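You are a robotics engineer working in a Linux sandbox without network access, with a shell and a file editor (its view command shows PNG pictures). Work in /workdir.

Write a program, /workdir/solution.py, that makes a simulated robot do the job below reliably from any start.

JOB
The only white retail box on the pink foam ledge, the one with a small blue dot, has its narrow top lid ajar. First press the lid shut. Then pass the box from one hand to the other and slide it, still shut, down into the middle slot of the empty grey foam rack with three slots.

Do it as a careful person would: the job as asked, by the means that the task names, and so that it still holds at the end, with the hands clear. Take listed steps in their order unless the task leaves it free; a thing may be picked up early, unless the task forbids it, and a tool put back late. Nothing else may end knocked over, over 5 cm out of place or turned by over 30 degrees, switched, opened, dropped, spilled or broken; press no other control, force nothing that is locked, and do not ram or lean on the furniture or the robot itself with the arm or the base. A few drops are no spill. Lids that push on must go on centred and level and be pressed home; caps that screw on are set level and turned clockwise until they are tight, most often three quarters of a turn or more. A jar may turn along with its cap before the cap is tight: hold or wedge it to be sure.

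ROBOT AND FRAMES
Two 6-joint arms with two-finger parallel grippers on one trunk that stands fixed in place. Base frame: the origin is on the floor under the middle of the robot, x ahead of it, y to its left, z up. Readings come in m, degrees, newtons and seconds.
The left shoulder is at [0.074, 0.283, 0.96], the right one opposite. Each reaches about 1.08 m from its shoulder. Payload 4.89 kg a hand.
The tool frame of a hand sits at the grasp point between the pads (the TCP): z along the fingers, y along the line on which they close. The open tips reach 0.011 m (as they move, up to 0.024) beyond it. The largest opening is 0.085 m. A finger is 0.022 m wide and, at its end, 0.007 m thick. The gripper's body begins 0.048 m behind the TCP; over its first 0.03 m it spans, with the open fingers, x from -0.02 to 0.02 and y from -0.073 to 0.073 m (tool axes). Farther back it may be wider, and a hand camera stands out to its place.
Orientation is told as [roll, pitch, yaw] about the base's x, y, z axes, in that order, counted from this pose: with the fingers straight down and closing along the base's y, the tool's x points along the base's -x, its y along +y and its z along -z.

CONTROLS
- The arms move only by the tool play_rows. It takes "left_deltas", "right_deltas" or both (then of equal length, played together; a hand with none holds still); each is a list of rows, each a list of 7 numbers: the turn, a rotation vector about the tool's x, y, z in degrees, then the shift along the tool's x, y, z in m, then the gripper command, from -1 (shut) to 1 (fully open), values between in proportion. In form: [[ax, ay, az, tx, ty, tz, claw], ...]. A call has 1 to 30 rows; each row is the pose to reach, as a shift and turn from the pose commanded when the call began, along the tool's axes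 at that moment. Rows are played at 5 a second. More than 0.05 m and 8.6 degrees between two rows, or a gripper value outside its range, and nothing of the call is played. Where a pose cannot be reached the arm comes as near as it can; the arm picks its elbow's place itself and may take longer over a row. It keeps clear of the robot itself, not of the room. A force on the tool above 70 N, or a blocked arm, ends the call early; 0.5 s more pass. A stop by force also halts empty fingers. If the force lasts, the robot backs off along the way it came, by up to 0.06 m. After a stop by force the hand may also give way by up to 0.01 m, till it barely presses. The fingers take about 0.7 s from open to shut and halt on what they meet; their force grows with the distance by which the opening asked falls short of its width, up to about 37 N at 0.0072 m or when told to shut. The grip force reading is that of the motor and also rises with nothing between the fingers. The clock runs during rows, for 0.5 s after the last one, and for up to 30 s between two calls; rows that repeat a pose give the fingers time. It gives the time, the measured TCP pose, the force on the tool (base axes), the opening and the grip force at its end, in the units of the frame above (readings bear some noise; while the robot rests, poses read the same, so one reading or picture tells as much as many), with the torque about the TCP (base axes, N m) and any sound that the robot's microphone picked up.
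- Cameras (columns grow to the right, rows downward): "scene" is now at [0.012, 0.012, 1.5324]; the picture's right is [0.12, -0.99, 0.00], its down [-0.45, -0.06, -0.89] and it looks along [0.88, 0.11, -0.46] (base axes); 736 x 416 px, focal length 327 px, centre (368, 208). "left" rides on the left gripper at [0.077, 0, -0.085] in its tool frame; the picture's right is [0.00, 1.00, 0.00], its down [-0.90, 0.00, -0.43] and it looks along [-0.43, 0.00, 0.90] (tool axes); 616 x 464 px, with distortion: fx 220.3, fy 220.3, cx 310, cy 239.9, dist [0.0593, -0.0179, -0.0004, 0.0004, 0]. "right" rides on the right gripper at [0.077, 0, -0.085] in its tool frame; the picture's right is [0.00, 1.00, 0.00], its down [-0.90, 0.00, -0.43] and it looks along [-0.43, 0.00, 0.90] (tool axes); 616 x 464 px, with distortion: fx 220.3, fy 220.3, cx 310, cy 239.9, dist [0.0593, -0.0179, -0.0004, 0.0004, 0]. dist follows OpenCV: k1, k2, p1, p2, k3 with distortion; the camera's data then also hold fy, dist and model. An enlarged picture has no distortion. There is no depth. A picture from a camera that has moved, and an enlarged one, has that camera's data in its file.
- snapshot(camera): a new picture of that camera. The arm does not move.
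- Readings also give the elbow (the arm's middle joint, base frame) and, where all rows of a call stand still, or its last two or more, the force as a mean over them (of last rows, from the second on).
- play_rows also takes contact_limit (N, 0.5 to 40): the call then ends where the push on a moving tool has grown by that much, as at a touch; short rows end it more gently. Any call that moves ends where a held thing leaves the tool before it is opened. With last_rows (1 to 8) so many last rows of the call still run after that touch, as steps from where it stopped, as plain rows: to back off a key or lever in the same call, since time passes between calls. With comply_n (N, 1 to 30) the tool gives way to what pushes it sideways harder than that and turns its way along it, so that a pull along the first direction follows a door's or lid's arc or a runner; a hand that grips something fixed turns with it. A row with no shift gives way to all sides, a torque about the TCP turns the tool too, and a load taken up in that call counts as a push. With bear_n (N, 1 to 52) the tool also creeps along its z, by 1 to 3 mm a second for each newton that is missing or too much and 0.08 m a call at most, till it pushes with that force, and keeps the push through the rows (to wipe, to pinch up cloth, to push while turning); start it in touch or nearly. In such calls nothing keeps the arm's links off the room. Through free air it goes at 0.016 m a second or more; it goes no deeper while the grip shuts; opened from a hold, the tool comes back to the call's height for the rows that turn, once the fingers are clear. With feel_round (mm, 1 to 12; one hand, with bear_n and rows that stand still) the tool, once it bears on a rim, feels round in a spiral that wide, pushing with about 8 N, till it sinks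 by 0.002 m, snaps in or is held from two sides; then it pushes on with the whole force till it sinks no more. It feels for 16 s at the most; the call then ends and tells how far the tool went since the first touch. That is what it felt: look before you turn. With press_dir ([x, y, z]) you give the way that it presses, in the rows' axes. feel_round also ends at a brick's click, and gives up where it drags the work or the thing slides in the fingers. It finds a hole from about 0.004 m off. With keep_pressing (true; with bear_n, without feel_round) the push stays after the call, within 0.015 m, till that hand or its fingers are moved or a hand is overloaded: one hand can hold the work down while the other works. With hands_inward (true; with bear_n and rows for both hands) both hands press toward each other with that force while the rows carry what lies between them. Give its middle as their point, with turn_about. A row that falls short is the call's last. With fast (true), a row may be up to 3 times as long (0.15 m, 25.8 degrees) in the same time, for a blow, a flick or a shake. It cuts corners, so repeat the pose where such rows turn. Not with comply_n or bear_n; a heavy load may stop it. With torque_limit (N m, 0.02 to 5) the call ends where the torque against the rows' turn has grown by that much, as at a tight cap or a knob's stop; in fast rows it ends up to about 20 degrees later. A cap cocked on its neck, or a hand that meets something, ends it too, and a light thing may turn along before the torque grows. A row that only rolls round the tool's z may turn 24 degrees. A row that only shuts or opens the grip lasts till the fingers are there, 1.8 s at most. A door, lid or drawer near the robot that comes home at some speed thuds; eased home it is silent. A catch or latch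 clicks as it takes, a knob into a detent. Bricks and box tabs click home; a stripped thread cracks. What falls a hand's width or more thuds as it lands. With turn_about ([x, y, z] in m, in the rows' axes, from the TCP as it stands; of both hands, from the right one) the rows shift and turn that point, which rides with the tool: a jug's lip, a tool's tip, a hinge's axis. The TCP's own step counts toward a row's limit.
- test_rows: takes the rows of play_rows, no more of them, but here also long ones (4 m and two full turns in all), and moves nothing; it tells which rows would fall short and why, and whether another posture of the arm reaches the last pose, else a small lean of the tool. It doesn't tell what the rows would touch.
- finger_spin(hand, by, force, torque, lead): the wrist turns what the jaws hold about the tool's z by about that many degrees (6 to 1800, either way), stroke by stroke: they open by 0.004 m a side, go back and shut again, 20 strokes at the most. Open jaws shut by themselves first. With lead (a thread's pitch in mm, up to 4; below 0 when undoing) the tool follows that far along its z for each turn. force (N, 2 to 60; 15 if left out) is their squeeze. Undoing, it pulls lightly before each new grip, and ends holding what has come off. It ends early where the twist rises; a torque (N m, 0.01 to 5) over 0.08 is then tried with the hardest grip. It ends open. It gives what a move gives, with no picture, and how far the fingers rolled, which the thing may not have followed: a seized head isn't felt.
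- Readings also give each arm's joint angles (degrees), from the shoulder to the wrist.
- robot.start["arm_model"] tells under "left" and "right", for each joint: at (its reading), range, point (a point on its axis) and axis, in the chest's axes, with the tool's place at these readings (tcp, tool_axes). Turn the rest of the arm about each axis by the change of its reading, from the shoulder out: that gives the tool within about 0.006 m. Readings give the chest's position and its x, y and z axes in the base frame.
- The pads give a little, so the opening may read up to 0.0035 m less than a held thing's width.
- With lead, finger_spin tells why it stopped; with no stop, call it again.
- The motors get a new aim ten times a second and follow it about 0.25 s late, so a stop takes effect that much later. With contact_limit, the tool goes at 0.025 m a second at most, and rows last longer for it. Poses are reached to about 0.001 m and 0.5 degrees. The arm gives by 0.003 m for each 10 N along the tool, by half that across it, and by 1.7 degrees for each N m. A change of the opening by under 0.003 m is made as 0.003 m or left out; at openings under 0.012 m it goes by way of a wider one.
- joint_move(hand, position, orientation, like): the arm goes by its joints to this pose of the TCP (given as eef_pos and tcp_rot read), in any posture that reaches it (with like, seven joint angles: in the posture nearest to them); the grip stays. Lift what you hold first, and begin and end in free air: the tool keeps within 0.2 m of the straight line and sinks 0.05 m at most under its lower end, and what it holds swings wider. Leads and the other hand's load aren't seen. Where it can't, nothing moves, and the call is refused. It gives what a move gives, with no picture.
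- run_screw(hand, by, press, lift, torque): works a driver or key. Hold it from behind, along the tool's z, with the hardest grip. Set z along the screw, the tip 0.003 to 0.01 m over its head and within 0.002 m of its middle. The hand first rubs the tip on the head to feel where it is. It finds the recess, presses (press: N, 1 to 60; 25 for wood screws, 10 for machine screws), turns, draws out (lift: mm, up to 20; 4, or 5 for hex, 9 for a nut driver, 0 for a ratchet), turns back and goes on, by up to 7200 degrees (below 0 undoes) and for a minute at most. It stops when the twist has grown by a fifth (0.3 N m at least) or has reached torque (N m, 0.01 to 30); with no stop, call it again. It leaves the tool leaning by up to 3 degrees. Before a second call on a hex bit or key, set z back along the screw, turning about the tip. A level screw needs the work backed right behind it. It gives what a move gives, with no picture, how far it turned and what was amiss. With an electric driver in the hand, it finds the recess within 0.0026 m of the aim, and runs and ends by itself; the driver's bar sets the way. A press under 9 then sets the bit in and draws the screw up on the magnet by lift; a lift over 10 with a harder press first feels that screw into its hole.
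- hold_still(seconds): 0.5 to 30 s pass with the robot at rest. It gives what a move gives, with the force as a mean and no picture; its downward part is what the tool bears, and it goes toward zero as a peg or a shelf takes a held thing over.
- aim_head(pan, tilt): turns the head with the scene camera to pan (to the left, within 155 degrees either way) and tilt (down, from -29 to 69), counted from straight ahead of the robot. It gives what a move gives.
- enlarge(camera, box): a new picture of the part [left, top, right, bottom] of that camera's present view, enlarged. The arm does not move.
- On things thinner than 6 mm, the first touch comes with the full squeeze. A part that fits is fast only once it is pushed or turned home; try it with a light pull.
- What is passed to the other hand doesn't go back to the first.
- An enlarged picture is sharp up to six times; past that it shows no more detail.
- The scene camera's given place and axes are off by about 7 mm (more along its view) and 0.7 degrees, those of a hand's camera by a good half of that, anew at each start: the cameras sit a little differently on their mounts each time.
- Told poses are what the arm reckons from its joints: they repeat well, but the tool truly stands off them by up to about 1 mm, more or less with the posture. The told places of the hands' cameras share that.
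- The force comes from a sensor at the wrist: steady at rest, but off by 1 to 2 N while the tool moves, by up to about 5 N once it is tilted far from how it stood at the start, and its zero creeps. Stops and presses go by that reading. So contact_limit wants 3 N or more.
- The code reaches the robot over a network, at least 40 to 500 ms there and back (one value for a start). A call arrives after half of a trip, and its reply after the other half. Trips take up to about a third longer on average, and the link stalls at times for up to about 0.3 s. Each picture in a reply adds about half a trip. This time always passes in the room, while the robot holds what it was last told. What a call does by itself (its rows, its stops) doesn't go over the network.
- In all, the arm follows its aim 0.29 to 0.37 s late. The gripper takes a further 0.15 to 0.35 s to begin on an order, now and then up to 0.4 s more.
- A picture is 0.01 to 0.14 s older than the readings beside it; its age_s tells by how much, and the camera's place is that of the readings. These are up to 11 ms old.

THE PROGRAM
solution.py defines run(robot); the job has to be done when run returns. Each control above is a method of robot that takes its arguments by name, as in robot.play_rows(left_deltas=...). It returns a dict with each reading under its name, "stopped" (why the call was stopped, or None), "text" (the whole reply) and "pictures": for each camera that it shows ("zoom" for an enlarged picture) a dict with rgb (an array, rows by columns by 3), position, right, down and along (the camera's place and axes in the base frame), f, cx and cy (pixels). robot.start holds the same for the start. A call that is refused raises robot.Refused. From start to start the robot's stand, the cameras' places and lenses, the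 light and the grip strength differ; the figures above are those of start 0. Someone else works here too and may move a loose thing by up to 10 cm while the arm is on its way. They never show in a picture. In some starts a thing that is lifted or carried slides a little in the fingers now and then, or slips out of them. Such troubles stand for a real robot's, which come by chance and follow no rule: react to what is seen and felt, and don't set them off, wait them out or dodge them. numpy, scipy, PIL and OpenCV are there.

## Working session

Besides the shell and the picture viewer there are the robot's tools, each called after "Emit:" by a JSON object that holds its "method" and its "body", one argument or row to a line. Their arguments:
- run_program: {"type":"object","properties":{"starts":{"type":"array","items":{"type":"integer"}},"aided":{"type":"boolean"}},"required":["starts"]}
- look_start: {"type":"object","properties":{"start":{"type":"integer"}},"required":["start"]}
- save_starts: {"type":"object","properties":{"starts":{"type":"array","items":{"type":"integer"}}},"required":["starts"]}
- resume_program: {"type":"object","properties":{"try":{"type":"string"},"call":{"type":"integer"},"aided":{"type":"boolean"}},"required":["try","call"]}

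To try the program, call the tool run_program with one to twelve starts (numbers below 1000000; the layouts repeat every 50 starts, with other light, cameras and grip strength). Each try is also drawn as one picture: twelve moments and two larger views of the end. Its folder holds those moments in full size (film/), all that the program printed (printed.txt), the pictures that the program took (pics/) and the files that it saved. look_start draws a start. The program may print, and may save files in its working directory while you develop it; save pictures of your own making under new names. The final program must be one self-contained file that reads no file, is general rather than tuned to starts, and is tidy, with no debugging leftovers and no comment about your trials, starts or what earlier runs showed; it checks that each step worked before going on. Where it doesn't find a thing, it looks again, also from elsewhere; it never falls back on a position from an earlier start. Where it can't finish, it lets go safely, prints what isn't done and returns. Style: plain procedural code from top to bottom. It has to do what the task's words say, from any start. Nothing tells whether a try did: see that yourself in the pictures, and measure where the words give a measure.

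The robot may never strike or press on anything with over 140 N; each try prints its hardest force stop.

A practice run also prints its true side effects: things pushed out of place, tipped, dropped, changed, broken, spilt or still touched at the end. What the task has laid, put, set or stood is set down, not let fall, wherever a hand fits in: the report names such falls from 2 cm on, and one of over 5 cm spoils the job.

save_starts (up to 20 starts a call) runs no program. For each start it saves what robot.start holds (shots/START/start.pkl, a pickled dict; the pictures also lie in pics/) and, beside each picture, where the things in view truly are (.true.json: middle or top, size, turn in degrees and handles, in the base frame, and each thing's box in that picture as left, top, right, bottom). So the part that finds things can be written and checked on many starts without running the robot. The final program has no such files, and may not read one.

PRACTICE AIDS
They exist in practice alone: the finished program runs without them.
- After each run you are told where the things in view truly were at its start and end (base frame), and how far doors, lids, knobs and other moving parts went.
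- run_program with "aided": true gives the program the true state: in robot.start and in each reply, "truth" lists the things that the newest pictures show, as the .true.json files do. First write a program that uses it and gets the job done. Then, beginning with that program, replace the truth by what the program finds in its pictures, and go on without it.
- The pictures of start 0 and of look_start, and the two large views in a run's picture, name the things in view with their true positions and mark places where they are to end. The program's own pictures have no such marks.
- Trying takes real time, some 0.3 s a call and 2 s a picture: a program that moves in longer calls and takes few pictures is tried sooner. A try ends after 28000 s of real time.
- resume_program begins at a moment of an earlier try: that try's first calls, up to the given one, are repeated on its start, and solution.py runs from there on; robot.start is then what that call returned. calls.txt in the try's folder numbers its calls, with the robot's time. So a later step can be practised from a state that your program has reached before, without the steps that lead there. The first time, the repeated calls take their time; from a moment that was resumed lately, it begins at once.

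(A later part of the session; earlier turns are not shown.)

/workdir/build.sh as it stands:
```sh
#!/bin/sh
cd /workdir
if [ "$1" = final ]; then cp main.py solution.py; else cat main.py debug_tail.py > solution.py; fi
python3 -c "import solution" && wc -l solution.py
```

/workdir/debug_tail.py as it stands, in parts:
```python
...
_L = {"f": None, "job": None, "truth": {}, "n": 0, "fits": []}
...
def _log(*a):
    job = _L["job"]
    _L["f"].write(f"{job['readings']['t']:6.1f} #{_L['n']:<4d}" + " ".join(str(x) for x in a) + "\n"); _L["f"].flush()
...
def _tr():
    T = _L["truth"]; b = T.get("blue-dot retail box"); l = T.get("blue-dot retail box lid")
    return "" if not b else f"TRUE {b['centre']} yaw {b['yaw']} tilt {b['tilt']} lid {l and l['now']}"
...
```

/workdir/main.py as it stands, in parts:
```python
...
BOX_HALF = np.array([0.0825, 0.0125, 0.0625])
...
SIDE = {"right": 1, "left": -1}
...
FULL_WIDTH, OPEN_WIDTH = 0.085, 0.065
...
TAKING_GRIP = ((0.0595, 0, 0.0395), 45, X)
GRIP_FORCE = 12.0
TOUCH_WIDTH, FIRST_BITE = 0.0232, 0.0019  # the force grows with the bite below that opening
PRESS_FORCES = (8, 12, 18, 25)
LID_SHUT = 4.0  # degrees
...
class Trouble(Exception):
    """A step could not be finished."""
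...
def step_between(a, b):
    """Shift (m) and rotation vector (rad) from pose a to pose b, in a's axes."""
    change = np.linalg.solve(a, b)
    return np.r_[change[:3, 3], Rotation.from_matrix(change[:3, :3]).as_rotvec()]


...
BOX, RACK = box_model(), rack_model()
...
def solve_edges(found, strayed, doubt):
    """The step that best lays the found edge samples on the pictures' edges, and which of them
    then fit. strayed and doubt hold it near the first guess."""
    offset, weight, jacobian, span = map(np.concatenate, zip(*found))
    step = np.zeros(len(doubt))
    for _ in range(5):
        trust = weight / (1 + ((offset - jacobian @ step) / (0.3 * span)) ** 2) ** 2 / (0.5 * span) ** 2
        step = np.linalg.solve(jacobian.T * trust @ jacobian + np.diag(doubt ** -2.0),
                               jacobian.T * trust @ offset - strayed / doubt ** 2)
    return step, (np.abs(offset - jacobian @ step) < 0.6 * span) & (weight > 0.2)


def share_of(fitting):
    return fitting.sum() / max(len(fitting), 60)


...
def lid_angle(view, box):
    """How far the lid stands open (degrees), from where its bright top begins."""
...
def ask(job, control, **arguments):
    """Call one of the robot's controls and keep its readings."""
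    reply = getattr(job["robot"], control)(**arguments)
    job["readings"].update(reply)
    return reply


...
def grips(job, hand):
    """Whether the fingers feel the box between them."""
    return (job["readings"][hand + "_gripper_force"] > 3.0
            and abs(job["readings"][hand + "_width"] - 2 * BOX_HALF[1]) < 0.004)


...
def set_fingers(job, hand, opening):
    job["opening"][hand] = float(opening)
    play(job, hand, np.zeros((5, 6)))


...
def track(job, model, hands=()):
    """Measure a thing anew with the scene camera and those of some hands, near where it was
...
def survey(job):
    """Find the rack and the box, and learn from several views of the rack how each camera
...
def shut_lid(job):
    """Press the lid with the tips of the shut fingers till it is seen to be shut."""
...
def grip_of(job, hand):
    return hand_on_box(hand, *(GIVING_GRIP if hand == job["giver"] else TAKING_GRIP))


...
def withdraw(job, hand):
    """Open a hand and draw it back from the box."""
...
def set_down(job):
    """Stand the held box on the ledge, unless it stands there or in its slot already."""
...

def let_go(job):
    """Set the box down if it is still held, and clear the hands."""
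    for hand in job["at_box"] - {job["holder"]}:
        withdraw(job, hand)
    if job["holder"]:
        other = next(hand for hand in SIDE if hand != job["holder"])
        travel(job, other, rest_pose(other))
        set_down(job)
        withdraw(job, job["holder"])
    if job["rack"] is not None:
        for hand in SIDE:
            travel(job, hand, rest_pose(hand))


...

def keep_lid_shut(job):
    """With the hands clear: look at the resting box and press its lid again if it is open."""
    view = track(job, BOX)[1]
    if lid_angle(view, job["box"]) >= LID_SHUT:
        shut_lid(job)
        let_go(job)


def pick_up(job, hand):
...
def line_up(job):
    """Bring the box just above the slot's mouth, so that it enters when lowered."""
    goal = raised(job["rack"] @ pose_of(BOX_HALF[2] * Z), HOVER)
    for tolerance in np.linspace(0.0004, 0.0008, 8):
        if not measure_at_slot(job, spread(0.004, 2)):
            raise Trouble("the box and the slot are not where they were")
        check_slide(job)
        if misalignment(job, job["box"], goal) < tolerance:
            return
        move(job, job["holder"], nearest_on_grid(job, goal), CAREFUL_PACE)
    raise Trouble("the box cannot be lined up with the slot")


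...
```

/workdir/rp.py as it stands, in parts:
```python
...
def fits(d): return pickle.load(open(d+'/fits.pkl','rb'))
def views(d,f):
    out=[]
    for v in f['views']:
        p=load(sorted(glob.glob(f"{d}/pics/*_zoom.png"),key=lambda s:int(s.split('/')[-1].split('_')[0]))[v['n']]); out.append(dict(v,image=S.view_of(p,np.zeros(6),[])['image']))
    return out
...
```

```bash
cd /workdir && grep -E "EXP|!|X |feel" runs/016_start20/log.txt | cut -c1-170
```

```text
 101.8 #59     ! play_rows stopped in row 17 (left hand): the force on the tool changed by as much as was asked; the commanded pose now lies on the row's line, as far alo
 101.8 #59    feel left True short [ 0.31  2.75  7.55  0.08  0.11 -0.01] F [-0.3, 0.0, 1.6] 
 113.4 #68  EXP ((0.06, 0, 0.025), 60, array([0., 0., 1.])) 17
 113.4 #68  CLOSE_ON_BOX ('left',)
 131.5 #78    feel left False short [ 0.34  0.13 -0.96 -0.27 -0.11  0.11] F [-1.4, 1.4, -1.7] 
 142.8 #87  EXP TRUE [0.906, 0.158, 0.813] yaw -72.0 tilt 0 lid 0.4 0.023 15.3
 163.9 #89  EXP TRUE [0.906, 0.158, 0.813] yaw -72.0 tilt 0 lid 5.9 0.023 15.0
 185.0 #91  EXP TRUE [0.906, 0.158, 0.813] yaw -72.0 tilt 0 lid 7.5 0.023 15.4
 206.2 #93  EXP TRUE [0.905, 0.158, 0.813] yaw -72.0 tilt 0 lid 8.2 0.023 14.9
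 212.1 #95  EXP ((0.062, 0, 0.029), 55, array([1., 0., 0.])) 12
 212.1 #95  CLOSE_ON_BOX ('left',)
 221.7 #99    X move the left hand does not reach its place 
 221.7 #99    X close_on_box the left hand does not reach its place 
 221.7 #99  EXP trouble the left hand does not reach its place
 226.7 #101 EXP ((0.062, 0, 0.029), 55, array([1., 0., 0.])) 17
 226.7 #101 CLOSE_ON_BOX ('left',)
 230.5 #103   X move the left hand does not reach its place 
 230.5 #103   X close_on_box the left hand does not reach its place 
 230.5 #103 EXP trouble the left hand does not reach its place
 235.4 #105 EXP ((0.063, 0, 0.031), 45, array([1., 0., 0.])) 17
 235.4 #105 CLOSE_ON_BOX ('left',)
 239.2 #107   X move the left hand does not reach its place 
 239.2 #107   X close_on_box the left hand does not reach its place 
 239.2 #107 EXP trouble the left hand does not reach its place
 244.1 #109 EXP ((0.0595, 0, 0.0395), 45, array([1., 0., 0.])) 12
 244.1 #109 CLOSE_ON_BOX ('left',)
 247.9 #111   X move the left hand does not reach its place 
 247.9 #111   X close_on_box the left hand does not reach its place 
 247.9 #111 EXP trouble the left hand does not reach its place
 252.8 #113 EXP ((0.0595, 0, 0.0395), 45, array([1., 0., 0.])) 17
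 252.8 #113 CLOSE_ON_BOX ('left',)
 256.7 #115   X move the left hand does not reach its place 
 256.7 #115   X close_on_box the left hand does not reach its place 
 256.7 #115 EXP trouble the left hand does not reach its place
```

```bash
cd /workdir && cat > exp2.py <<'E'

def squeeze(job, hand):
    for _ in range(6):
        set_fingers(job, hand, TOUCH_WIDTH - job["bite"][hand])
        force = job["readings"][hand + "_gripper_force"]
        if abs(force - GRIP_FORCE) < 0.8:
            return
        set_fingers(job, hand, 2 * BOX_HALF[1] + 0.008)
        job["bite"][hand] *= np.clip(GRIP_FORCE / max(force, 1), 0.5, 2.0)
    raise Trouble("no grip")

def run(robot):
    global GIVING_GRIP, GRIP_FORCE
    _L["f"] = open("log.txt", "w")
    job = {"robot": robot, "readings": dict(robot.start), "rack": None, "box": None, "stood": None,
           "holder": None, "at_box": set(),
           "opening": dict.fromkeys(SIDE, FULL_WIDTH), "bite": dict.fromkeys(SIDE, FIRST_BITE)}
    survey(job); shut_lid(job)
    G, T, C = ((0.060, 0, 0.025), 60, Z), ((0.0595, 0, 0.0395), 45, Z), ((0.0, 0, 0.0325), 0, -Y)
    for grip, force in [(G, 4.5), (G, 6), (T, 6), (G, 8), (T, 8), (G, 10), (T, 10), (G, 12), (T, 12)]:
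        GIVING_GRIP, GRIP_FORCE = grip, force
        job["bite"]["left"] = FIRST_BITE * force / 12
        _log("EXP", grip, force)
        try:
            pick_up(job, "left")
            for k in range(3):
                track(job, BOX, ["left"])
                _log("EXP", _tr(), job["readings"]["left_width"], job["readings"]["left_gripper_force"], job["readings"]["left_contact_force"], step_between(grip_of(job, "left"), np.linalg.inv(job["in_hand"])) * _U)
                if k < 2: ask(job, "hold_still", seconds=25)
        except Trouble as e: _log("EXP trouble", e)
        if job["holder"]: set_down(job)
        withdraw(job, "left")
E
cat main.py debug_tail.py exp2.py > solution.py
```

```text
(no output)
```

Emit:
{"method": "run_program", "body": {
  "starts": [20,21],
  "aided": true
}}

```text
start 20: the program ran to its end; ended at 961 s after 503 calls; force stops 0; side effects: none; picture: runs/017_start20/film.png
truly, at the start (base frame, m): blue-dot retail box lid middle [0.907, 0.159, 0.88], turned to 23.3 degrees (shut 0.0, open 110.0); blue-dot retail box middle [0.906, 0.158, 0.812], turned -72.0 degrees; middle rack slot top [0.915, -0.1, 0.762], turned -90.0 degrees; mobile phone middle [0.906, 0.358, 0.754], turned -89.0 degrees; blue-dot retail box tuck tab middle [0.896, 0.155, 0.878], turned to 103.0 degrees (shut 90.0, open 22.0)
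truly, at the end (base frame, m): blue-dot retail box lid middle [0.907, 0.16, 0.876], turned to -0.0 degrees (shut 0.0, open 110.0); blue-dot retail box middle [0.907, 0.16, 0.812], turned -73.0 degrees; middle rack slot top [0.915, -0.1, 0.762], turned -90.0 degrees; mobile phone middle [0.906, 0.358, 0.754], turned -89.0 degrees; white backing scrap middle [1.056, 0.089, 0.799], turned -90.0 degrees; pink-dot retail box right dust flap middle [1.19, 0.174, 0.809], turned to 80.0 degrees (shut 0.0, open 90.0); pink-dot retail box tuck tab middle [1.168, 0.095, 0.802], turned to 16.0 degrees (shut 90.0, open 22.0); backing strip hank middle [1.069, -0.018, 0.801], turned -90.0 degrees; pink-dot retail box lid middle [1.185, 0.094, 0.799], turned to 84.4 degrees (shut 0.0, open 110.0); foam box rack middle [0.916, -0.1, 0.775], turned -90.0 degrees; pink-dot retail box left dust flap middle [1.187, 0.014, 0.809], turned to 80.0 degrees (shut 0.0, open 90.0); first green pallet middle [1.181, -0.017, 0.794], slid to -0.0 (shut 0.0, open 0.343); pink-dot retail box middle [1.26, 0.093, 0.81], turned 89.0 degrees
truly, parts that move: blue-dot retail box lid turns from 0 (shut) to 110 (open) degrees: 23.3 at the start, -0 to 23.3 on the way, -0 at the end; blue-dot retail box tuck tab turns from 90 (shut) to 22 (open) degrees: 103 at the start, 87.9 to 103 on the way, 88.9 at the end; first green pallet slides from 0 (shut) to 343 (open) mm: -0 at the start, -0 to -0 on the way, -0 at the end; pink-dot retail box left dust flap turns from 0 (shut) to 90 (open) degrees: 80 at the start, 80 to 80 on the way, 80 at the end; pink-dot retail box tuck tab turns from 90 (shut) to 22 (open) degrees: 16 at the start, 16 to 16 on the way, 16 at the end; blue-dot retail box right dust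 flap turns from 0 (shut) to 90 (open) degrees: 13.4 at the start, 0.8 to 13.4 on the way, 0.9 at the end; second green pallet slides from 0 (shut) to 343 (open) mm: 0 at the start, 0 to 0 on the way, 0 at the end; pink-dot retail box lid turns from 0 (shut) to 110 (open) degrees: 84.4 at the start, 84.4 to 84.4 on the way, 84.4 at the end

start 21: the program ran to its end; ended at 887 s after 534 calls; force stops 0; side effects: none; picture: runs/017_start21/film.png
truly, at the start (base frame, m): blue-dot retail box lid middle [0.857, 0.208, 0.88], turned to 23.3 degrees (shut 0.0, open 110.0); blue-dot retail box middle [0.856, 0.208, 0.812], turned -72.0 degrees; middle rack slot top [0.865, -0.05, 0.762], turned -90.0 degrees; blue-dot retail box left dust flap middle [0.833, 0.277, 0.876], turned to 13.4 degrees (shut 0.0, open 90.0); blue-dot retail box tuck tab middle [0.846, 0.205, 0.878], turned to 103.0 degrees (shut 90.0, open 22.0); mobile phone middle [0.856, 0.408, 0.754], turned -89.0 degrees; grey tape ball middle [0.828, -0.239, 0.755], turned -90.0 degrees
truly, at the end (base frame, m): blue-dot retail box lid middle [0.859, 0.209, 0.876], turned to -0.0 degrees (shut 0.0, open 110.0); blue-dot retail box middle [0.858, 0.209, 0.812], turned -73.0 degrees; middle rack slot top [0.865, -0.05, 0.762], turned -90.0 degrees; blue-dot retail box tuck tab middle [0.849, 0.206, 0.869], turned to 87.9 degrees (shut 90.0, open 22.0); mobile phone middle [0.856, 0.408, 0.754], turned -89.0 degrees; white backing scrap middle [1.006, 0.139, 0.799], turned -90.0 degrees; pink-dot retail box right dust flap middle [1.14, 0.224, 0.809], turned to 80.0 degrees (shut 0.0, open 90.0); pink-dot retail box tuck tab middle [1.118, 0.144, 0.802], turned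 to 16.0 degrees (shut 90.0, open 22.0); backing strip hank middle [1.019, 0.032, 0.801], turned -90.0 degrees; pink-dot retail box lid middle [1.135, 0.144, 0.799], turned to 84.4 degrees (shut 0.0, open 110.0); foam box rack middle [0.866, -0.05, 0.775], turned -90.0 degrees; pink-dot retail box left dust flap middle [1.137, 0.064, 0.809], turned to 80.0 degrees (shut 0.0, open 90.0); yellow film scrap middle [0.797, -0.457, 0.767], turned -90.0 degrees; yellow film scrap middle [0.802, -0.375, 0.765], turned -90.0 degrees; first green pallet middle [1.131, 0.033, 0.794], slid to -0.0 (shut 0.0, open 0.343); pink-dot retail box middle [1.21, 0.143, 0.81], turned 89.0 degrees
truly, parts that move: blue-dot retail box lid turns from 0 (shut) to 110 (open) degrees: 23.3 at the start, -0 to 23.3 on the way, -0 at the end; blue-dot retail box left dust flap turns from 0 (shut) to 90 (open) degrees: 13.4 at the start, 0.9 to 13.4 on the way, 0.9 at the end; blue-dot retail box tuck tab turns from 90 (shut) to 22 (open) degrees: 103 at the start, 87.9 to 103 on the way, 87.9 at the end; first green pallet slides from 0 (shut) to 343 (open) mm: -0 at the start, -0 to -0 on the way, -0 at the end; blue-dot retail box right dust flap turns from 0 (shut) to 90 (open) degrees: 13.4 at the start, 0.8 to 13.4 on the way, 0.9 at the end; pink-dot retail box left dust flap turns from 0 (shut) to 90 (open) degrees: 80 at the start, 80 to 80 on the way, 80 at the end; second green pallet slides from 0 (shut) to 343 (open) mm: 0 at the start, 0 to 0 on the way, 0 at the end; pink-dot retail box tuck tab turns from 90 (shut) to 22 (open) degrees: 16 at the start, 16 to 16 on the way, 16 at the end
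```

```bash
cd /workdir && for s in 20 21; do grep -E "EXP|fingers left 2|fingers left 1" runs/017_start$s/log.txt | cut -c1-190; done
```

```text
 112.1 #68  EXP ((0.06, 0, 0.025), 60, array([0., 0., 1.])) 4.5
 137.1 #86    fingers left 22.5 -> 24.5 11.0N 
 141.8 #88    fingers left 22.8 -> 24.5 8.7N 
 146.3 #90    fingers left 23.0 -> 24.8 5.0N 
 148.2 #99  EXP TRUE [0.906, 0.158, 0.848] yaw -72.0 tilt 0 lid -0.0 0.0248 5.4 [-0.7, 0.9, -3.0] [-0.13  0.41  0.06  0.15 -0.15 -0.34]
 178.0 #104 EXP TRUE [0.906, 0.158, 0.847] yaw -72.0 tilt 0 lid -0.0 0.0248 4.6 [-0.5, 0.9, -2.8] [-0.17  0.41  0.09  0.15 -0.01 -0.32]
 205.8 #109 EXP TRUE [0.906, 0.158, 0.847] yaw -72.0 tilt 0 lid -0.0 0.0248 4.6 [-0.5, 0.8, -2.6] [-0.21  0.43  0.08  0.15  0.13 -0.3 ]
 221.3 #121 EXP ((0.06, 0, 0.025), 60, array([0., 0., 1.])) 6
 244.2 #140   fingers left 22.2 -> 24.5 11.4N 
 249.2 #142   fingers left 22.7 -> 24.5 8.5N 
 253.8 #144   fingers left 22.8 -> 24.5 9.4N 
 258.6 #146   fingers left 23.0 -> 24.5 8.3N 
 263.1 #148   fingers left 23.0 -> 24.8 4.6N 
 267.6 #150   fingers left 23.0 -> 24.5 8.7N 
 270.0 #151 EXP trouble no grip
 275.4 #153 EXP ((0.0595, 0, 0.0395), 45, array([0., 0., 1.])) 6
 299.1 #172   fingers left 22.2 -> 24.5 9.6N 
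 303.9 #174   fingers left 22.6 -> 24.5 9.0N 
 308.8 #176   fingers left 22.8 -> 24.5 8.9N 
 313.4 #178   fingers left 22.9 -> 24.5 7.4N 
 318.3 #180   fingers left 23.0 -> 24.5 7.5N 
 323.0 #182   fingers left 23.0 -> 24.8 4.5N 
 325.3 #183 EXP trouble no grip
 330.8 #185 EXP ((0.06, 0, 0.025), 60, array([0., 0., 1.])) 8
 354.4 #204   fingers left 21.9 -> 24.5 12.2N 
 359.1 #206   fingers left 22.4 -> 24.5 8.6N 
 361.0 #215 EXP TRUE [0.908, 0.159, 0.847] yaw -72.0 tilt 0 lid -0.0 0.0245 8.5 [-0.6, 1.0, -1.7] [ 0.58  0.55 -0.32 -0.04 -0.18 -0.13]
 390.9 #220 EXP TRUE [0.908, 0.159, 0.847] yaw -72.0 tilt 0 lid -0.0 0.0245 8.4 [-0.6, 1.5, -1.6] [ 0.64  0.55 -0.37  0.06 -0.05 -0.2 ]
 418.6 #225 EXP TRUE [0.908, 0.159, 0.847] yaw -72.0 tilt 0 lid -0.0 0.0245 8.2 [-0.4, 1.5, -1.8] [ 0.61  0.47 -0.36  0.06  0.07 -0.24]
 434.1 #237 EXP ((0.0595, 0, 0.0395), 45, array([0., 0., 1.])) 8
 457.5 #256   fingers left 21.9 -> 24.5 12.6N 
 462.2 #258   fingers left 22.4 -> 24.5 8.3N 
 464.2 #267 EXP TRUE [0.907, 0.159, 0.847] yaw -72.0 tilt 0 lid -0.0 0.0245 8.4 [-0.3, 2.1, -1.9] [ 0.8   0.38  0.12 -0.05 -0.2  -0.02]
 493.9 #272 EXP TRUE [0.907, 0.159, 0.847] yaw -72.0 tilt 0 lid -0.0 0.0245 8.9 [0.0, 2.0, -2.1] [ 0.64  0.4   0.26 -0.05 -0.08 -0.13]
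 521.7 #277 EXP TRUE [0.907, 0.159, 0.847] yaw -72.0 tilt 0 lid -0.0 0.0245 8.5 [-0.4, 1.8, -1.8] [ 0.58  0.39  0.24 -0.05  0.05 -0.18]
 537.2 #289 EXP ((0.06, 0, 0.025), 60, array([0., 0., 1.])) 10
 560.6 #308   fingers left 21.6 -> 24.5 12.3N 
 565.3 #310   fingers left 21.9 -> 24.5 9.6N 
 567.2 #319 EXP TRUE [0.907, 0.159, 0.847] yaw -72.0 tilt 0 lid -0.0 0.0245 10.4 [-1.0, 1.5, -3.1] [-0.04  0.43 -0.32 -0.    0.01  0.06]
 597.1 #324 EXP TRUE [0.907, 0.159, 0.847] yaw -73.0 tilt 0 lid -0.0 0.0245 9.9 [-0.8, 1.3, -3.2] [-0.01  0.43 -0.37 -0.01  0.15 -0.08]
 624.9 #329 EXP TRUE [0.907, 0.159, 0.847] yaw -73.0 tilt 0 lid -0.0 0.0245 9.7 [-0.7, 1.2, -3.3] [-0.01  0.42 -0.36 -0.01  0.26 -0.16]
 640.8 #341 EXP ((0.0595, 0, 0.0395), 45, array([0., 0., 1.])) 10
 663.7 #360   fingers left 21.6 -> 24.5 13.2N 
 668.2 #362   fingers left 22.0 -> 24.5 12.2N 
 673.4 #364   fingers left 22.2 -> 24.5 9.3N 
 675.4 #373 EXP TRUE [0.907, 0.159, 0.847] yaw -72.0 tilt 0 lid -0.0 0.0245 8.4 [-0.9, 2.4, -3.3] [ 0.57  0.35 -0.29 -0.03  0.01 -0.14]
 704.9 #378 EXP TRUE [0.907, 0.159, 0.847] yaw -72.0 tilt 0 lid -0.0 0.0245 8.6 [-0.8, 2.1, -3.5] [ 0.46  0.35 -0.24 -0.03  0.23 -0.16]
 732.5 #383 EXP TRUE [0.907, 0.16, 0.847] yaw -72.0 tilt 0 lid -0.0 0.0245 9.2 [-0.9, 2.0, -3.4] [ 0.43  0.34 -0.24 -0.03  0.37 -0.17]
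 747.5 #395 EXP ((0.06, 0, 0.025), 60, array([0., 0., 1.])) 12
 770.4 #414   fingers left 21.3 -> 24.5 14.0N 
 775.0 #416   fingers left 21.6 -> 24.5 13.4N 
 779.7 #418   fingers left 21.7 -> 24.5 12.5N 
 781.7 #427 EXP TRUE [0.907, 0.16, 0.847] yaw -72.0 tilt 0 lid -0.0 0.0245 13.5 [-1.4, 1.8, -3.5] [ 0.86  0.59 -0.24  0.05 -0.28 -0.31]
 811.2 #432 EXP TRUE [0.907, 0.16, 0.847] yaw -72.0 tilt 0 lid -0.0 0.0245 13.1 [-1.3, 1.8, -3.0] [ 0.85  0.57 -0.27  0.03 -0.2  -0.29]
 839.0 #437 EXP TRUE [0.907, 0.16, 0.846] yaw -72.0 tilt 0 lid -0.0 0.0245 12.9 [-1.3, 1.5, -2.7] [ 0.81  0.57 -0.25  0.01 -0.1  -0.27]
 854.0 #449 EXP ((0.0595, 0, 0.0395), 45, array([0., 0., 1.])) 12
 877.5 #468   fingers left 21.3 -> 24.5 13.1N 
 882.3 #470   fingers left 21.5 -> 24.1 13.6N 
 887.2 #472   fingers left 21.7 -> 24.1 12.2N 
 889.1 #481 EXP TRUE [0.907, 0.16, 0.847] yaw -72.0 tilt 0 lid -0.0 0.0241 12.2 [-1.3, 1.1, -2.4] [ 0.31  0.39 -0.71  0.02  0.17  0.01]
 918.7 #486 EXP TRUE [0.907, 0.16, 0.847] yaw -73.0 tilt 0 lid -0.0 0.0241 11.8 [-1.0, 1.2, -2.5] [ 0.1   0.45 -0.59 -0.05  0.26 -0.11]
 946.3 #491 EXP TRUE [0.907, 0.16, 0.847] yaw -73.0 tilt 0 lid -0.0 0.0241 11.4 [-1.2, 1.2, -2.1] [ 0.08  0.45 -0.59 -0.08  0.36 -0.17]
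  91.4 #67  EXP ((0.06, 0, 0.025), 60, array([0., 0., 1.])) 4.5
 111.4 #85    fingers left 22.5 -> 24.8 6.4N 
 115.6 #87    fingers left 22.7 -> 24.8 4.9N 
 117.3 #96  EXP TRUE [0.856, 0.208, 0.847] yaw -72.0 tilt 0 lid -0.0 0.0248 4.8 [0.9, -2.4, 0.9] [ 0.3   0.27 -0.19  0.09 -0.24 -0.02]
 144.5 #101 EXP TRUE [0.856, 0.208, 0.847] yaw -72.0 tilt 0 lid -0.0 0.0248 5.3 [0.9, -2.4, 1.2] [ 0.22  0.28 -0.18  0.09 -0.11 -0.04]
 170.9 #106 EXP TRUE [0.856, 0.208, 0.847] yaw -72.0 tilt 0 lid -0.0 0.0248 5.4 [1.0, -2.2, 0.6] [ 0.23  0.27 -0.17  0.1   0.01 -0.02]
 182.0 #118 EXP ((0.06, 0, 0.025), 60, array([0., 0., 1.])) 6
 196.4 #135   fingers left 22.2 -> 24.8 8.5N 
 200.6 #137   fingers left 22.5 -> 24.8 7.1N 
 204.8 #139   fingers left 22.6 -> 24.8 7.2N 
 209.0 #141   fingers left 22.7 -> 24.8 6.6N 
 210.7 #150 EXP TRUE [0.856, 0.208, 0.847] yaw -72.0 tilt 0 lid -0.0 0.0248 6.4 [1.8, -2.5, 0.6] [ 0.45  0.43 -0.5   0.06  0.18  0.11]
 238.0 #155 EXP TRUE [0.856, 0.208, 0.847] yaw -72.0 tilt 0 lid -0.0 0.0248 6.6 [1.6, -2.6, 1.0] [ 0.33  0.41 -0.47  0.07  0.3   0.05]
 264.4 #160 EXP TRUE [0.856, 0.208, 0.847] yaw -72.0 tilt 0 lid -0.0 0.0248 6.3 [1.5, -2.6, 1.1] [ 0.32  0.43 -0.47  0.07  0.41  0.01]
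 275.4 #172 EXP ((0.0595, 0, 0.0395), 45, array([0., 0., 1.])) 6
 293.6 #191   fingers left 22.2 -> 24.8 6.5N 
 295.3 #200 EXP TRUE [0.857, 0.208, 0.847] yaw -72.0 tilt 0 lid -0.0 0.0248 6.8 [0.6, -1.9, 0.3] [ 0.24  0.37 -0.13  0.14 -0.29 -0.19]
 322.5 #205 EXP TRUE [0.857, 0.208, 0.847] yaw -72.0 tilt 0 lid -0.0 0.0248 6.7 [0.3, -2.0, 0.3] [ 0.01  0.34 -0.08  0.14 -0.17 -0.18]
 348.9 #210 EXP TRUE [0.857, 0.208, 0.847] yaw -72.0 tilt 0 lid -0.0 0.0248 6.9 [0.4, -2.3, 0.7] [ 0.01  0.32 -0.09  0.15 -0.03 -0.14]
 359.5 #222 EXP ((0.06, 0, 0.025), 60, array([0., 0., 1.])) 8
 377.4 #241   fingers left 21.9 -> 24.8 9.0N 
 381.8 #243   fingers left 22.1 -> 24.8 9.3N 
 386.2 #245   fingers left 22.2 -> 24.8 6.9N 
 390.6 #247   fingers left 22.1 -> 24.8 9.0N 
 394.8 #249   fingers left 22.2 -> 24.8 8.4N 
 396.6 #258 EXP TRUE [0.857, 0.208, 0.847] yaw -72.0 tilt 0 lid -0.0 0.0248 9.0 [1.5, -2.4, 1.1] [ 0.44  0.12 -0.13 -0.07 -0.45  0.05]
 423.8 #263 EXP TRUE [0.857, 0.208, 0.847] yaw -72.0 tilt 0 lid -0.0 0.0248 9.0 [1.6, -2.5, 1.4] [ 0.38  0.09 -0.08 -0.03 -0.41  0.05]
 450.1 #268 EXP TRUE [0.857, 0.208, 0.847] yaw -72.0 tilt 0 lid -0.0 0.0248 9.2 [1.8, -2.4, 1.4] [ 0.33  0.12 -0.07 -0.03 -0.39 -0.01]
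 461.1 #280 EXP ((0.0595, 0, 0.0395), 45, array([0., 0., 1.])) 8
 479.3 #299   fingers left 21.9 -> 24.8 8.5N 
 481.0 #308 EXP TRUE [0.857, 0.208, 0.847] yaw -72.0 tilt 0 lid -0.0 0.0248 8.5 [1.5, -2.1, 1.3] [ 0.65  0.68  0.09  0.42 -0.09 -0.1 ]
 508.2 #313 EXP TRUE [0.857, 0.208, 0.847] yaw -72.0 tilt 0 lid -0.0 0.0248 8.3 [1.6, -2.1, 1.4] [ 0.76  0.59 -0.02  0.33 -0.01 -0.11]
 534.6 #318 EXP TRUE [0.857, 0.208, 0.847] yaw -72.0 tilt 0 lid -0.0 0.0248 8.8 [1.5, -2.2, 1.1] [ 0.73  0.59 -0.01  0.3   0.08 -0.12]
 545.5 #330 EXP ((0.06, 0, 0.025), 60, array([0., 0., 1.])) 10
 563.7 #349   fingers left 21.6 -> 24.8 10.1N 
 565.4 #358 EXP TRUE [0.857, 0.208, 0.847] yaw -72.0 tilt 0 lid -0.0 0.0248 9.9 [1.5, -3.3, 0.7] [ 0.35  0.25  0.05 -0.   -0.04 -0.04]
 592.6 #363 EXP TRUE [0.857, 0.208, 0.847] yaw -72.0 tilt 0 lid -0.0 0.0248 10.4 [1.5, -3.1, 0.8] [ 0.27  0.27  0.06  0.03  0.01 -0.07]
 619.0 #368 EXP TRUE [0.857, 0.208, 0.847] yaw -72.0 tilt 0 lid -0.0 0.0244 9.7 [1.5, -3.3, 0.7] [ 0.33  0.33  0.04  0.03  0.02 -0.1 ]
 629.3 #380 EXP ((0.0595, 0, 0.0395), 45, array([0., 0., 1.])) 10
 647.2 #399   fingers left 21.6 -> 24.8 9.0N 
 651.4 #401   fingers left 21.4 -> 24.8 9.9N 
 653.1 #410 EXP TRUE [0.857, 0.208, 0.847] yaw -73.0 tilt 0 lid -0.0 0.0248 9.4 [0.6, -1.5, -0.3] [ 0.11  0.41 -0.4   0.09 -0.06 -0.06]
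 680.0 #415 EXP TRUE [0.857, 0.208, 0.847] yaw -73.0 tilt 0 lid -0.0 0.0248 9.3 [1.1, -1.4, -0.3] [-0.    0.32 -0.29  0.1   0.06 -0.09]
 706.3 #420 EXP TRUE [0.857, 0.208, 0.847] yaw -73.0 tilt 0 lid -0.0 0.0248 9.5 [0.9, -1.4, -0.2] [-0.07  0.32 -0.27  0.09  0.19 -0.11]
 716.7 #432 EXP ((0.06, 0, 0.025), 60, array([0., 0., 1.])) 12
 734.7 #451   fingers left 21.3 -> 24.8 10.3N 
 738.9 #453   fingers left 21.0 -> 24.8 11.9N 
 740.6 #462 EXP TRUE [0.857, 0.208, 0.847] yaw -73.0 tilt 0 lid -0.0 0.0248 11.7 [1.1, -2.4, 0.2] [ 0.05  0.18  0.45 -0.   -0.02 -0.05]
 767.5 #467 EXP TRUE [0.857, 0.208, 0.847] yaw -73.0 tilt 0 lid -0.0 0.0248 11.4 [1.4, -2.1, 0.5] [-0.13  0.18  0.55  0.09  0.   -0.12]
 793.8 #472 EXP TRUE [0.857, 0.208, 0.847] yaw -73.0 tilt 0 lid -0.0 0.0248 11.6 [1.0, -2.3, 0.2] [-0.12  0.21  0.51  0.09  0.06 -0.13]
 804.3 #484 EXP ((0.0595, 0, 0.0395), 45, array([0., 0., 1.])) 12
 822.2 #503   fingers left 21.3 -> 24.8 11.4N 
 823.9 #512 EXP TRUE [0.858, 0.209, 0.847] yaw -73.0 tilt 0 lid -0.0 0.0248 11.4 [1.0, -2.5, 0.2] [-0.33  0.5  -0.52  0.34 -0.2   0.09]
 850.8 #517 EXP TRUE [0.858, 0.209, 0.847] yaw -73.0 tilt 0 lid -0.0 0.0248 11.3 [1.0, -2.4, 0.2] [-0.49  0.46 -0.49  0.25 -0.13 -0.02]
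 877.0 #522 EXP TRUE [0.858, 0.209, 0.847] yaw -73.0 tilt 0 lid -0.0 0.0244 11.5 [1.1, -2.5, 0.3] [-0.61  0.45 -0.43  0.22 -0.03 -0.07]
```

```bash
cd /workdir && cat > t9.py <<'E'
import sys,rp,numpy as np,main as S,glob
for d in sorted(glob.glob('runs/015_start*')):
    F=[f for f in rp.fits(d) if f['model']=='box']
    ns=sorted({f['n'] for f in F})[-2:]
    out=[]
    for n in ns:
        f=max((f for f in F if f['n']==n),key=lambda f:f['share']); V=rp.views(d,f)
        r=[]
        for v in V:
            try: r.append(float(S.lid_angle(v,f['pose'])))
            except S.Trouble: r.append(None)
        out.append(r)
    print(d,out)
E
python3 t9.py
```

```text
runs/015_start18 [[2.0, 32.0, 1.5], [-1.5]]
runs/015_start19 [[1.5, 32.0, 1.5], [-1.5]]
runs/015_start20 [[3.0, 31.0, 2.5], [-1.5]]
runs/015_start21 [[1.0, 30.5, 2.0], [-1.0]]
runs/015_start22 [[1.0, 30.5, 2.5], [-1.5]]
runs/015_start23 [[2.0, 20.5, 2.0], [-1.5]]
runs/015_start24 [[0.5, 23.5, -2.0], [-1.5]]
runs/015_start25 [[0.0, 31.0, 2.0], [-1.5]]
runs/015_start26 [[0.5, 33.5, 2.0], [-1.5]]
runs/015_start27 [[1.5, 29.0, 1.5], [-1.5]]
```

```bash
cd /workdir && python3 - <<'E'
s=open('main.py').read()
s=s.replace('''GRIP_FORCE = 12.0
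TOUCH_WIDTH, FIRST_BITE = 0.0232, 0.0019''','''GRIP_FORCE, GRIP_SLACK = 7.5, 2.0
TOUCH_WIDTH, FIRST_BITE = 0.0232, 0.0009''')
s=s.replace('''    for _ in range(5):
        set_fingers(job, hand, TOUCH_WIDTH - job["bite"][hand])
        force = job["readings"][hand + "_gripper_force"]
        if grips(job, hand) and abs(force - GRIP_FORCE) < 2.0:
            return
        set_fingers(job, hand, 2 * BOX_HALF[1] + 0.008)
        if force < 1.5:
            break
        job["bite"][hand] *= np.clip(GRIP_FORCE / force, 0.5, 2.0)
''','''    for _ in range(7):
        set_fingers(job, hand, TOUCH_WIDTH - job["bite"][hand])
        force = job["readings"][hand + "_gripper_force"]
        if grips(job, hand) and abs(force - GRIP_FORCE) < GRIP_SLACK:
            return
        set_fingers(job, hand, 2 * BOX_HALF[1] + 0.008)
        job["bite"][hand] *= np.clip(GRIP_FORCE / max(force, 1.0), 0.5, 2.0)
        if job["bite"][hand] > DEEPEST_BITE:
            break
    job["bite"][hand] = FIRST_BITE
''')
s=s.replace('''TOUCH_WIDTH, FIRST_BITE = 0.0232, 0.0009  # the force grows with the bite below that opening''',
'''TOUCH_WIDTH = 0.0232  # the force grows with the bite below this opening
FIRST_BITE, DEEPEST_BITE = 0.0009, 0.005''')
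s=s.replace('''    for tolerance in np.linspace(0.0004, 0.0008, 8):''','''    for tolerance in np.linspace(0.0005, 0.0012, 12):''')
s=s.replace('''def keep_lid_shut(job):
    """With the hands clear: look at the resting box and press its lid again if it is open."""
    view = track(job, BOX)[1]
    if lid_angle(view, job["box"]) >= LID_SHUT:
        shut_lid(job)
''','''def keep_lid_shut(job, hands=()):
    """Look at the resting box and press its lid again if it is open."""
    view = track(job, BOX, hands)[1]
    if lid_angle(view, job["box"]) >= LID_SHUT:
        let_go(job)
        shut_lid(job)
''')
s=s.replace('''    let_go(job)
    keep_lid_shut(job)
''','''    keep_lid_shut(job, list(SIDE))
    let_go(job)
''')
open('main.py','w').write(s)
E
./build.sh; for s in 17 22 26; do echo == $s; grep -E "track box|X " runs/01[45]_start$s/log.txt | sed -E 's/\[([0-9.]+, )+[0-9.]+\] *$//' | awk '{m=0; for(i=1;i<=NF;i++) if($i=="moved") m=$(i+1); if (m>1.5 || /X /) print}' | cut -c1-190; done
```

```text
1036 solution.py
== 17
  96.6 #67  PASS_BOX ()
  96.6 #69  CLOSE_ON_BOX ('left',)
 124.4 #101   track box ['left'] moved 41.0 [854.8 174.5 812.0 | yaw -89.5 inpl -0.1 lean 0.4] TRUE [0.854, 0.174, 0.813] yaw -90.0 tilt 0 lid -0.0 
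 124.4 #101   X pass_box the box has slid in the fingers 
 142.1 #111 PASS_BOX ()
 142.1 #113 CLOSE_ON_BOX ('left',)
 173.1 #143 CLOSE_ON_BOX ('right',)
 205.2 #173 RACK_BOX ()
 285.4 #282   track box [] moved 3.6 [872.4 -49.7 821.7 | yaw -90.5 inpl -0.2 lean -6.8] TRUE [0.87, -0.05, 0.824] yaw -90.0 tilt 4 lid -0.0 
== 22
  84.3 #52    track box ['left'] moved 1.7 [805.8 158.0 811.9 | yaw -72.1 inpl 0.0 lean -0.0] TRUE [0.806, 0.158, 0.812] yaw -72.0 tilt 0 lid 23.3 
 105.2 #67  PASS_BOX ()
 105.2 #69  CLOSE_ON_BOX ('left',)
 132.0 #94    track box ['left'] moved 30.6 [802.0 168.1 818.3 | yaw -72.1 inpl 0.7 lean -0.5] TRUE [0.802, 0.168, 0.819] yaw -72.0 tilt 1 lid -0.0 
 132.0 #94    X pick_up the box has slid in the fingers 
 132.0 #94    X pass_box the box has slid in the fingers 
 158.0 #110 PASS_BOX ()
 158.0 #112   track box [] moved 2.1 [802.9 169.7 813.1 | yaw -72.8 inpl 0.2 lean 0.1] TRUE [0.804, 0.17, 0.812] yaw -73.0 tilt 0 lid -0.0 
 158.0 #112 CLOSE_ON_BOX ('left',)
 194.0 #145 CLOSE_ON_BOX ('right',)
 221.5 #171 RACK_BOX ()
== 26
  78.8 #52    track box ['left'] moved 1.8 [805.5 158.0 811.6 | yaw -72.0 inpl 0.0 lean -0.3] TRUE [0.806, 0.158, 0.812] yaw -72.0 tilt 0 lid 23.3 
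  96.9 #67  PASS_BOX ()
  96.9 #69  CLOSE_ON_BOX ('left',)
 120.5 #94    track box ['left'] moved 34.1 [801.5 168.4 814.9 | yaw -71.9 inpl 0.8 lean -0.2] TRUE [0.802, 0.168, 0.816] yaw -72.0 tilt 1 lid -0.0 
 120.5 #94    X pick_up the box has slid in the fingers 
 120.5 #94    X pass_box the box has slid in the fingers 
 143.0 #110 PASS_BOX ()
 143.0 #112   track box [] moved 2.1 [803.0 169.6 812.9 | yaw -72.5 inpl 0.1 lean -0.1] TRUE [0.805, 0.17, 0.812] yaw -73.0 tilt 0 lid -0.0 
 143.0 #112 CLOSE_ON_BOX ('left',)
 174.7 #145 CLOSE_ON_BOX ('right',)
 198.9 #171 RACK_BOX ()
 281.1 #288   track box [] moved 3.6 [816.7 -100.1 825.9 | yaw -89.9 inpl 0.3 lean -7.1] TRUE [0.82, -0.1, 0.824] yaw -90.0 tilt 4 lid -0.0 
```

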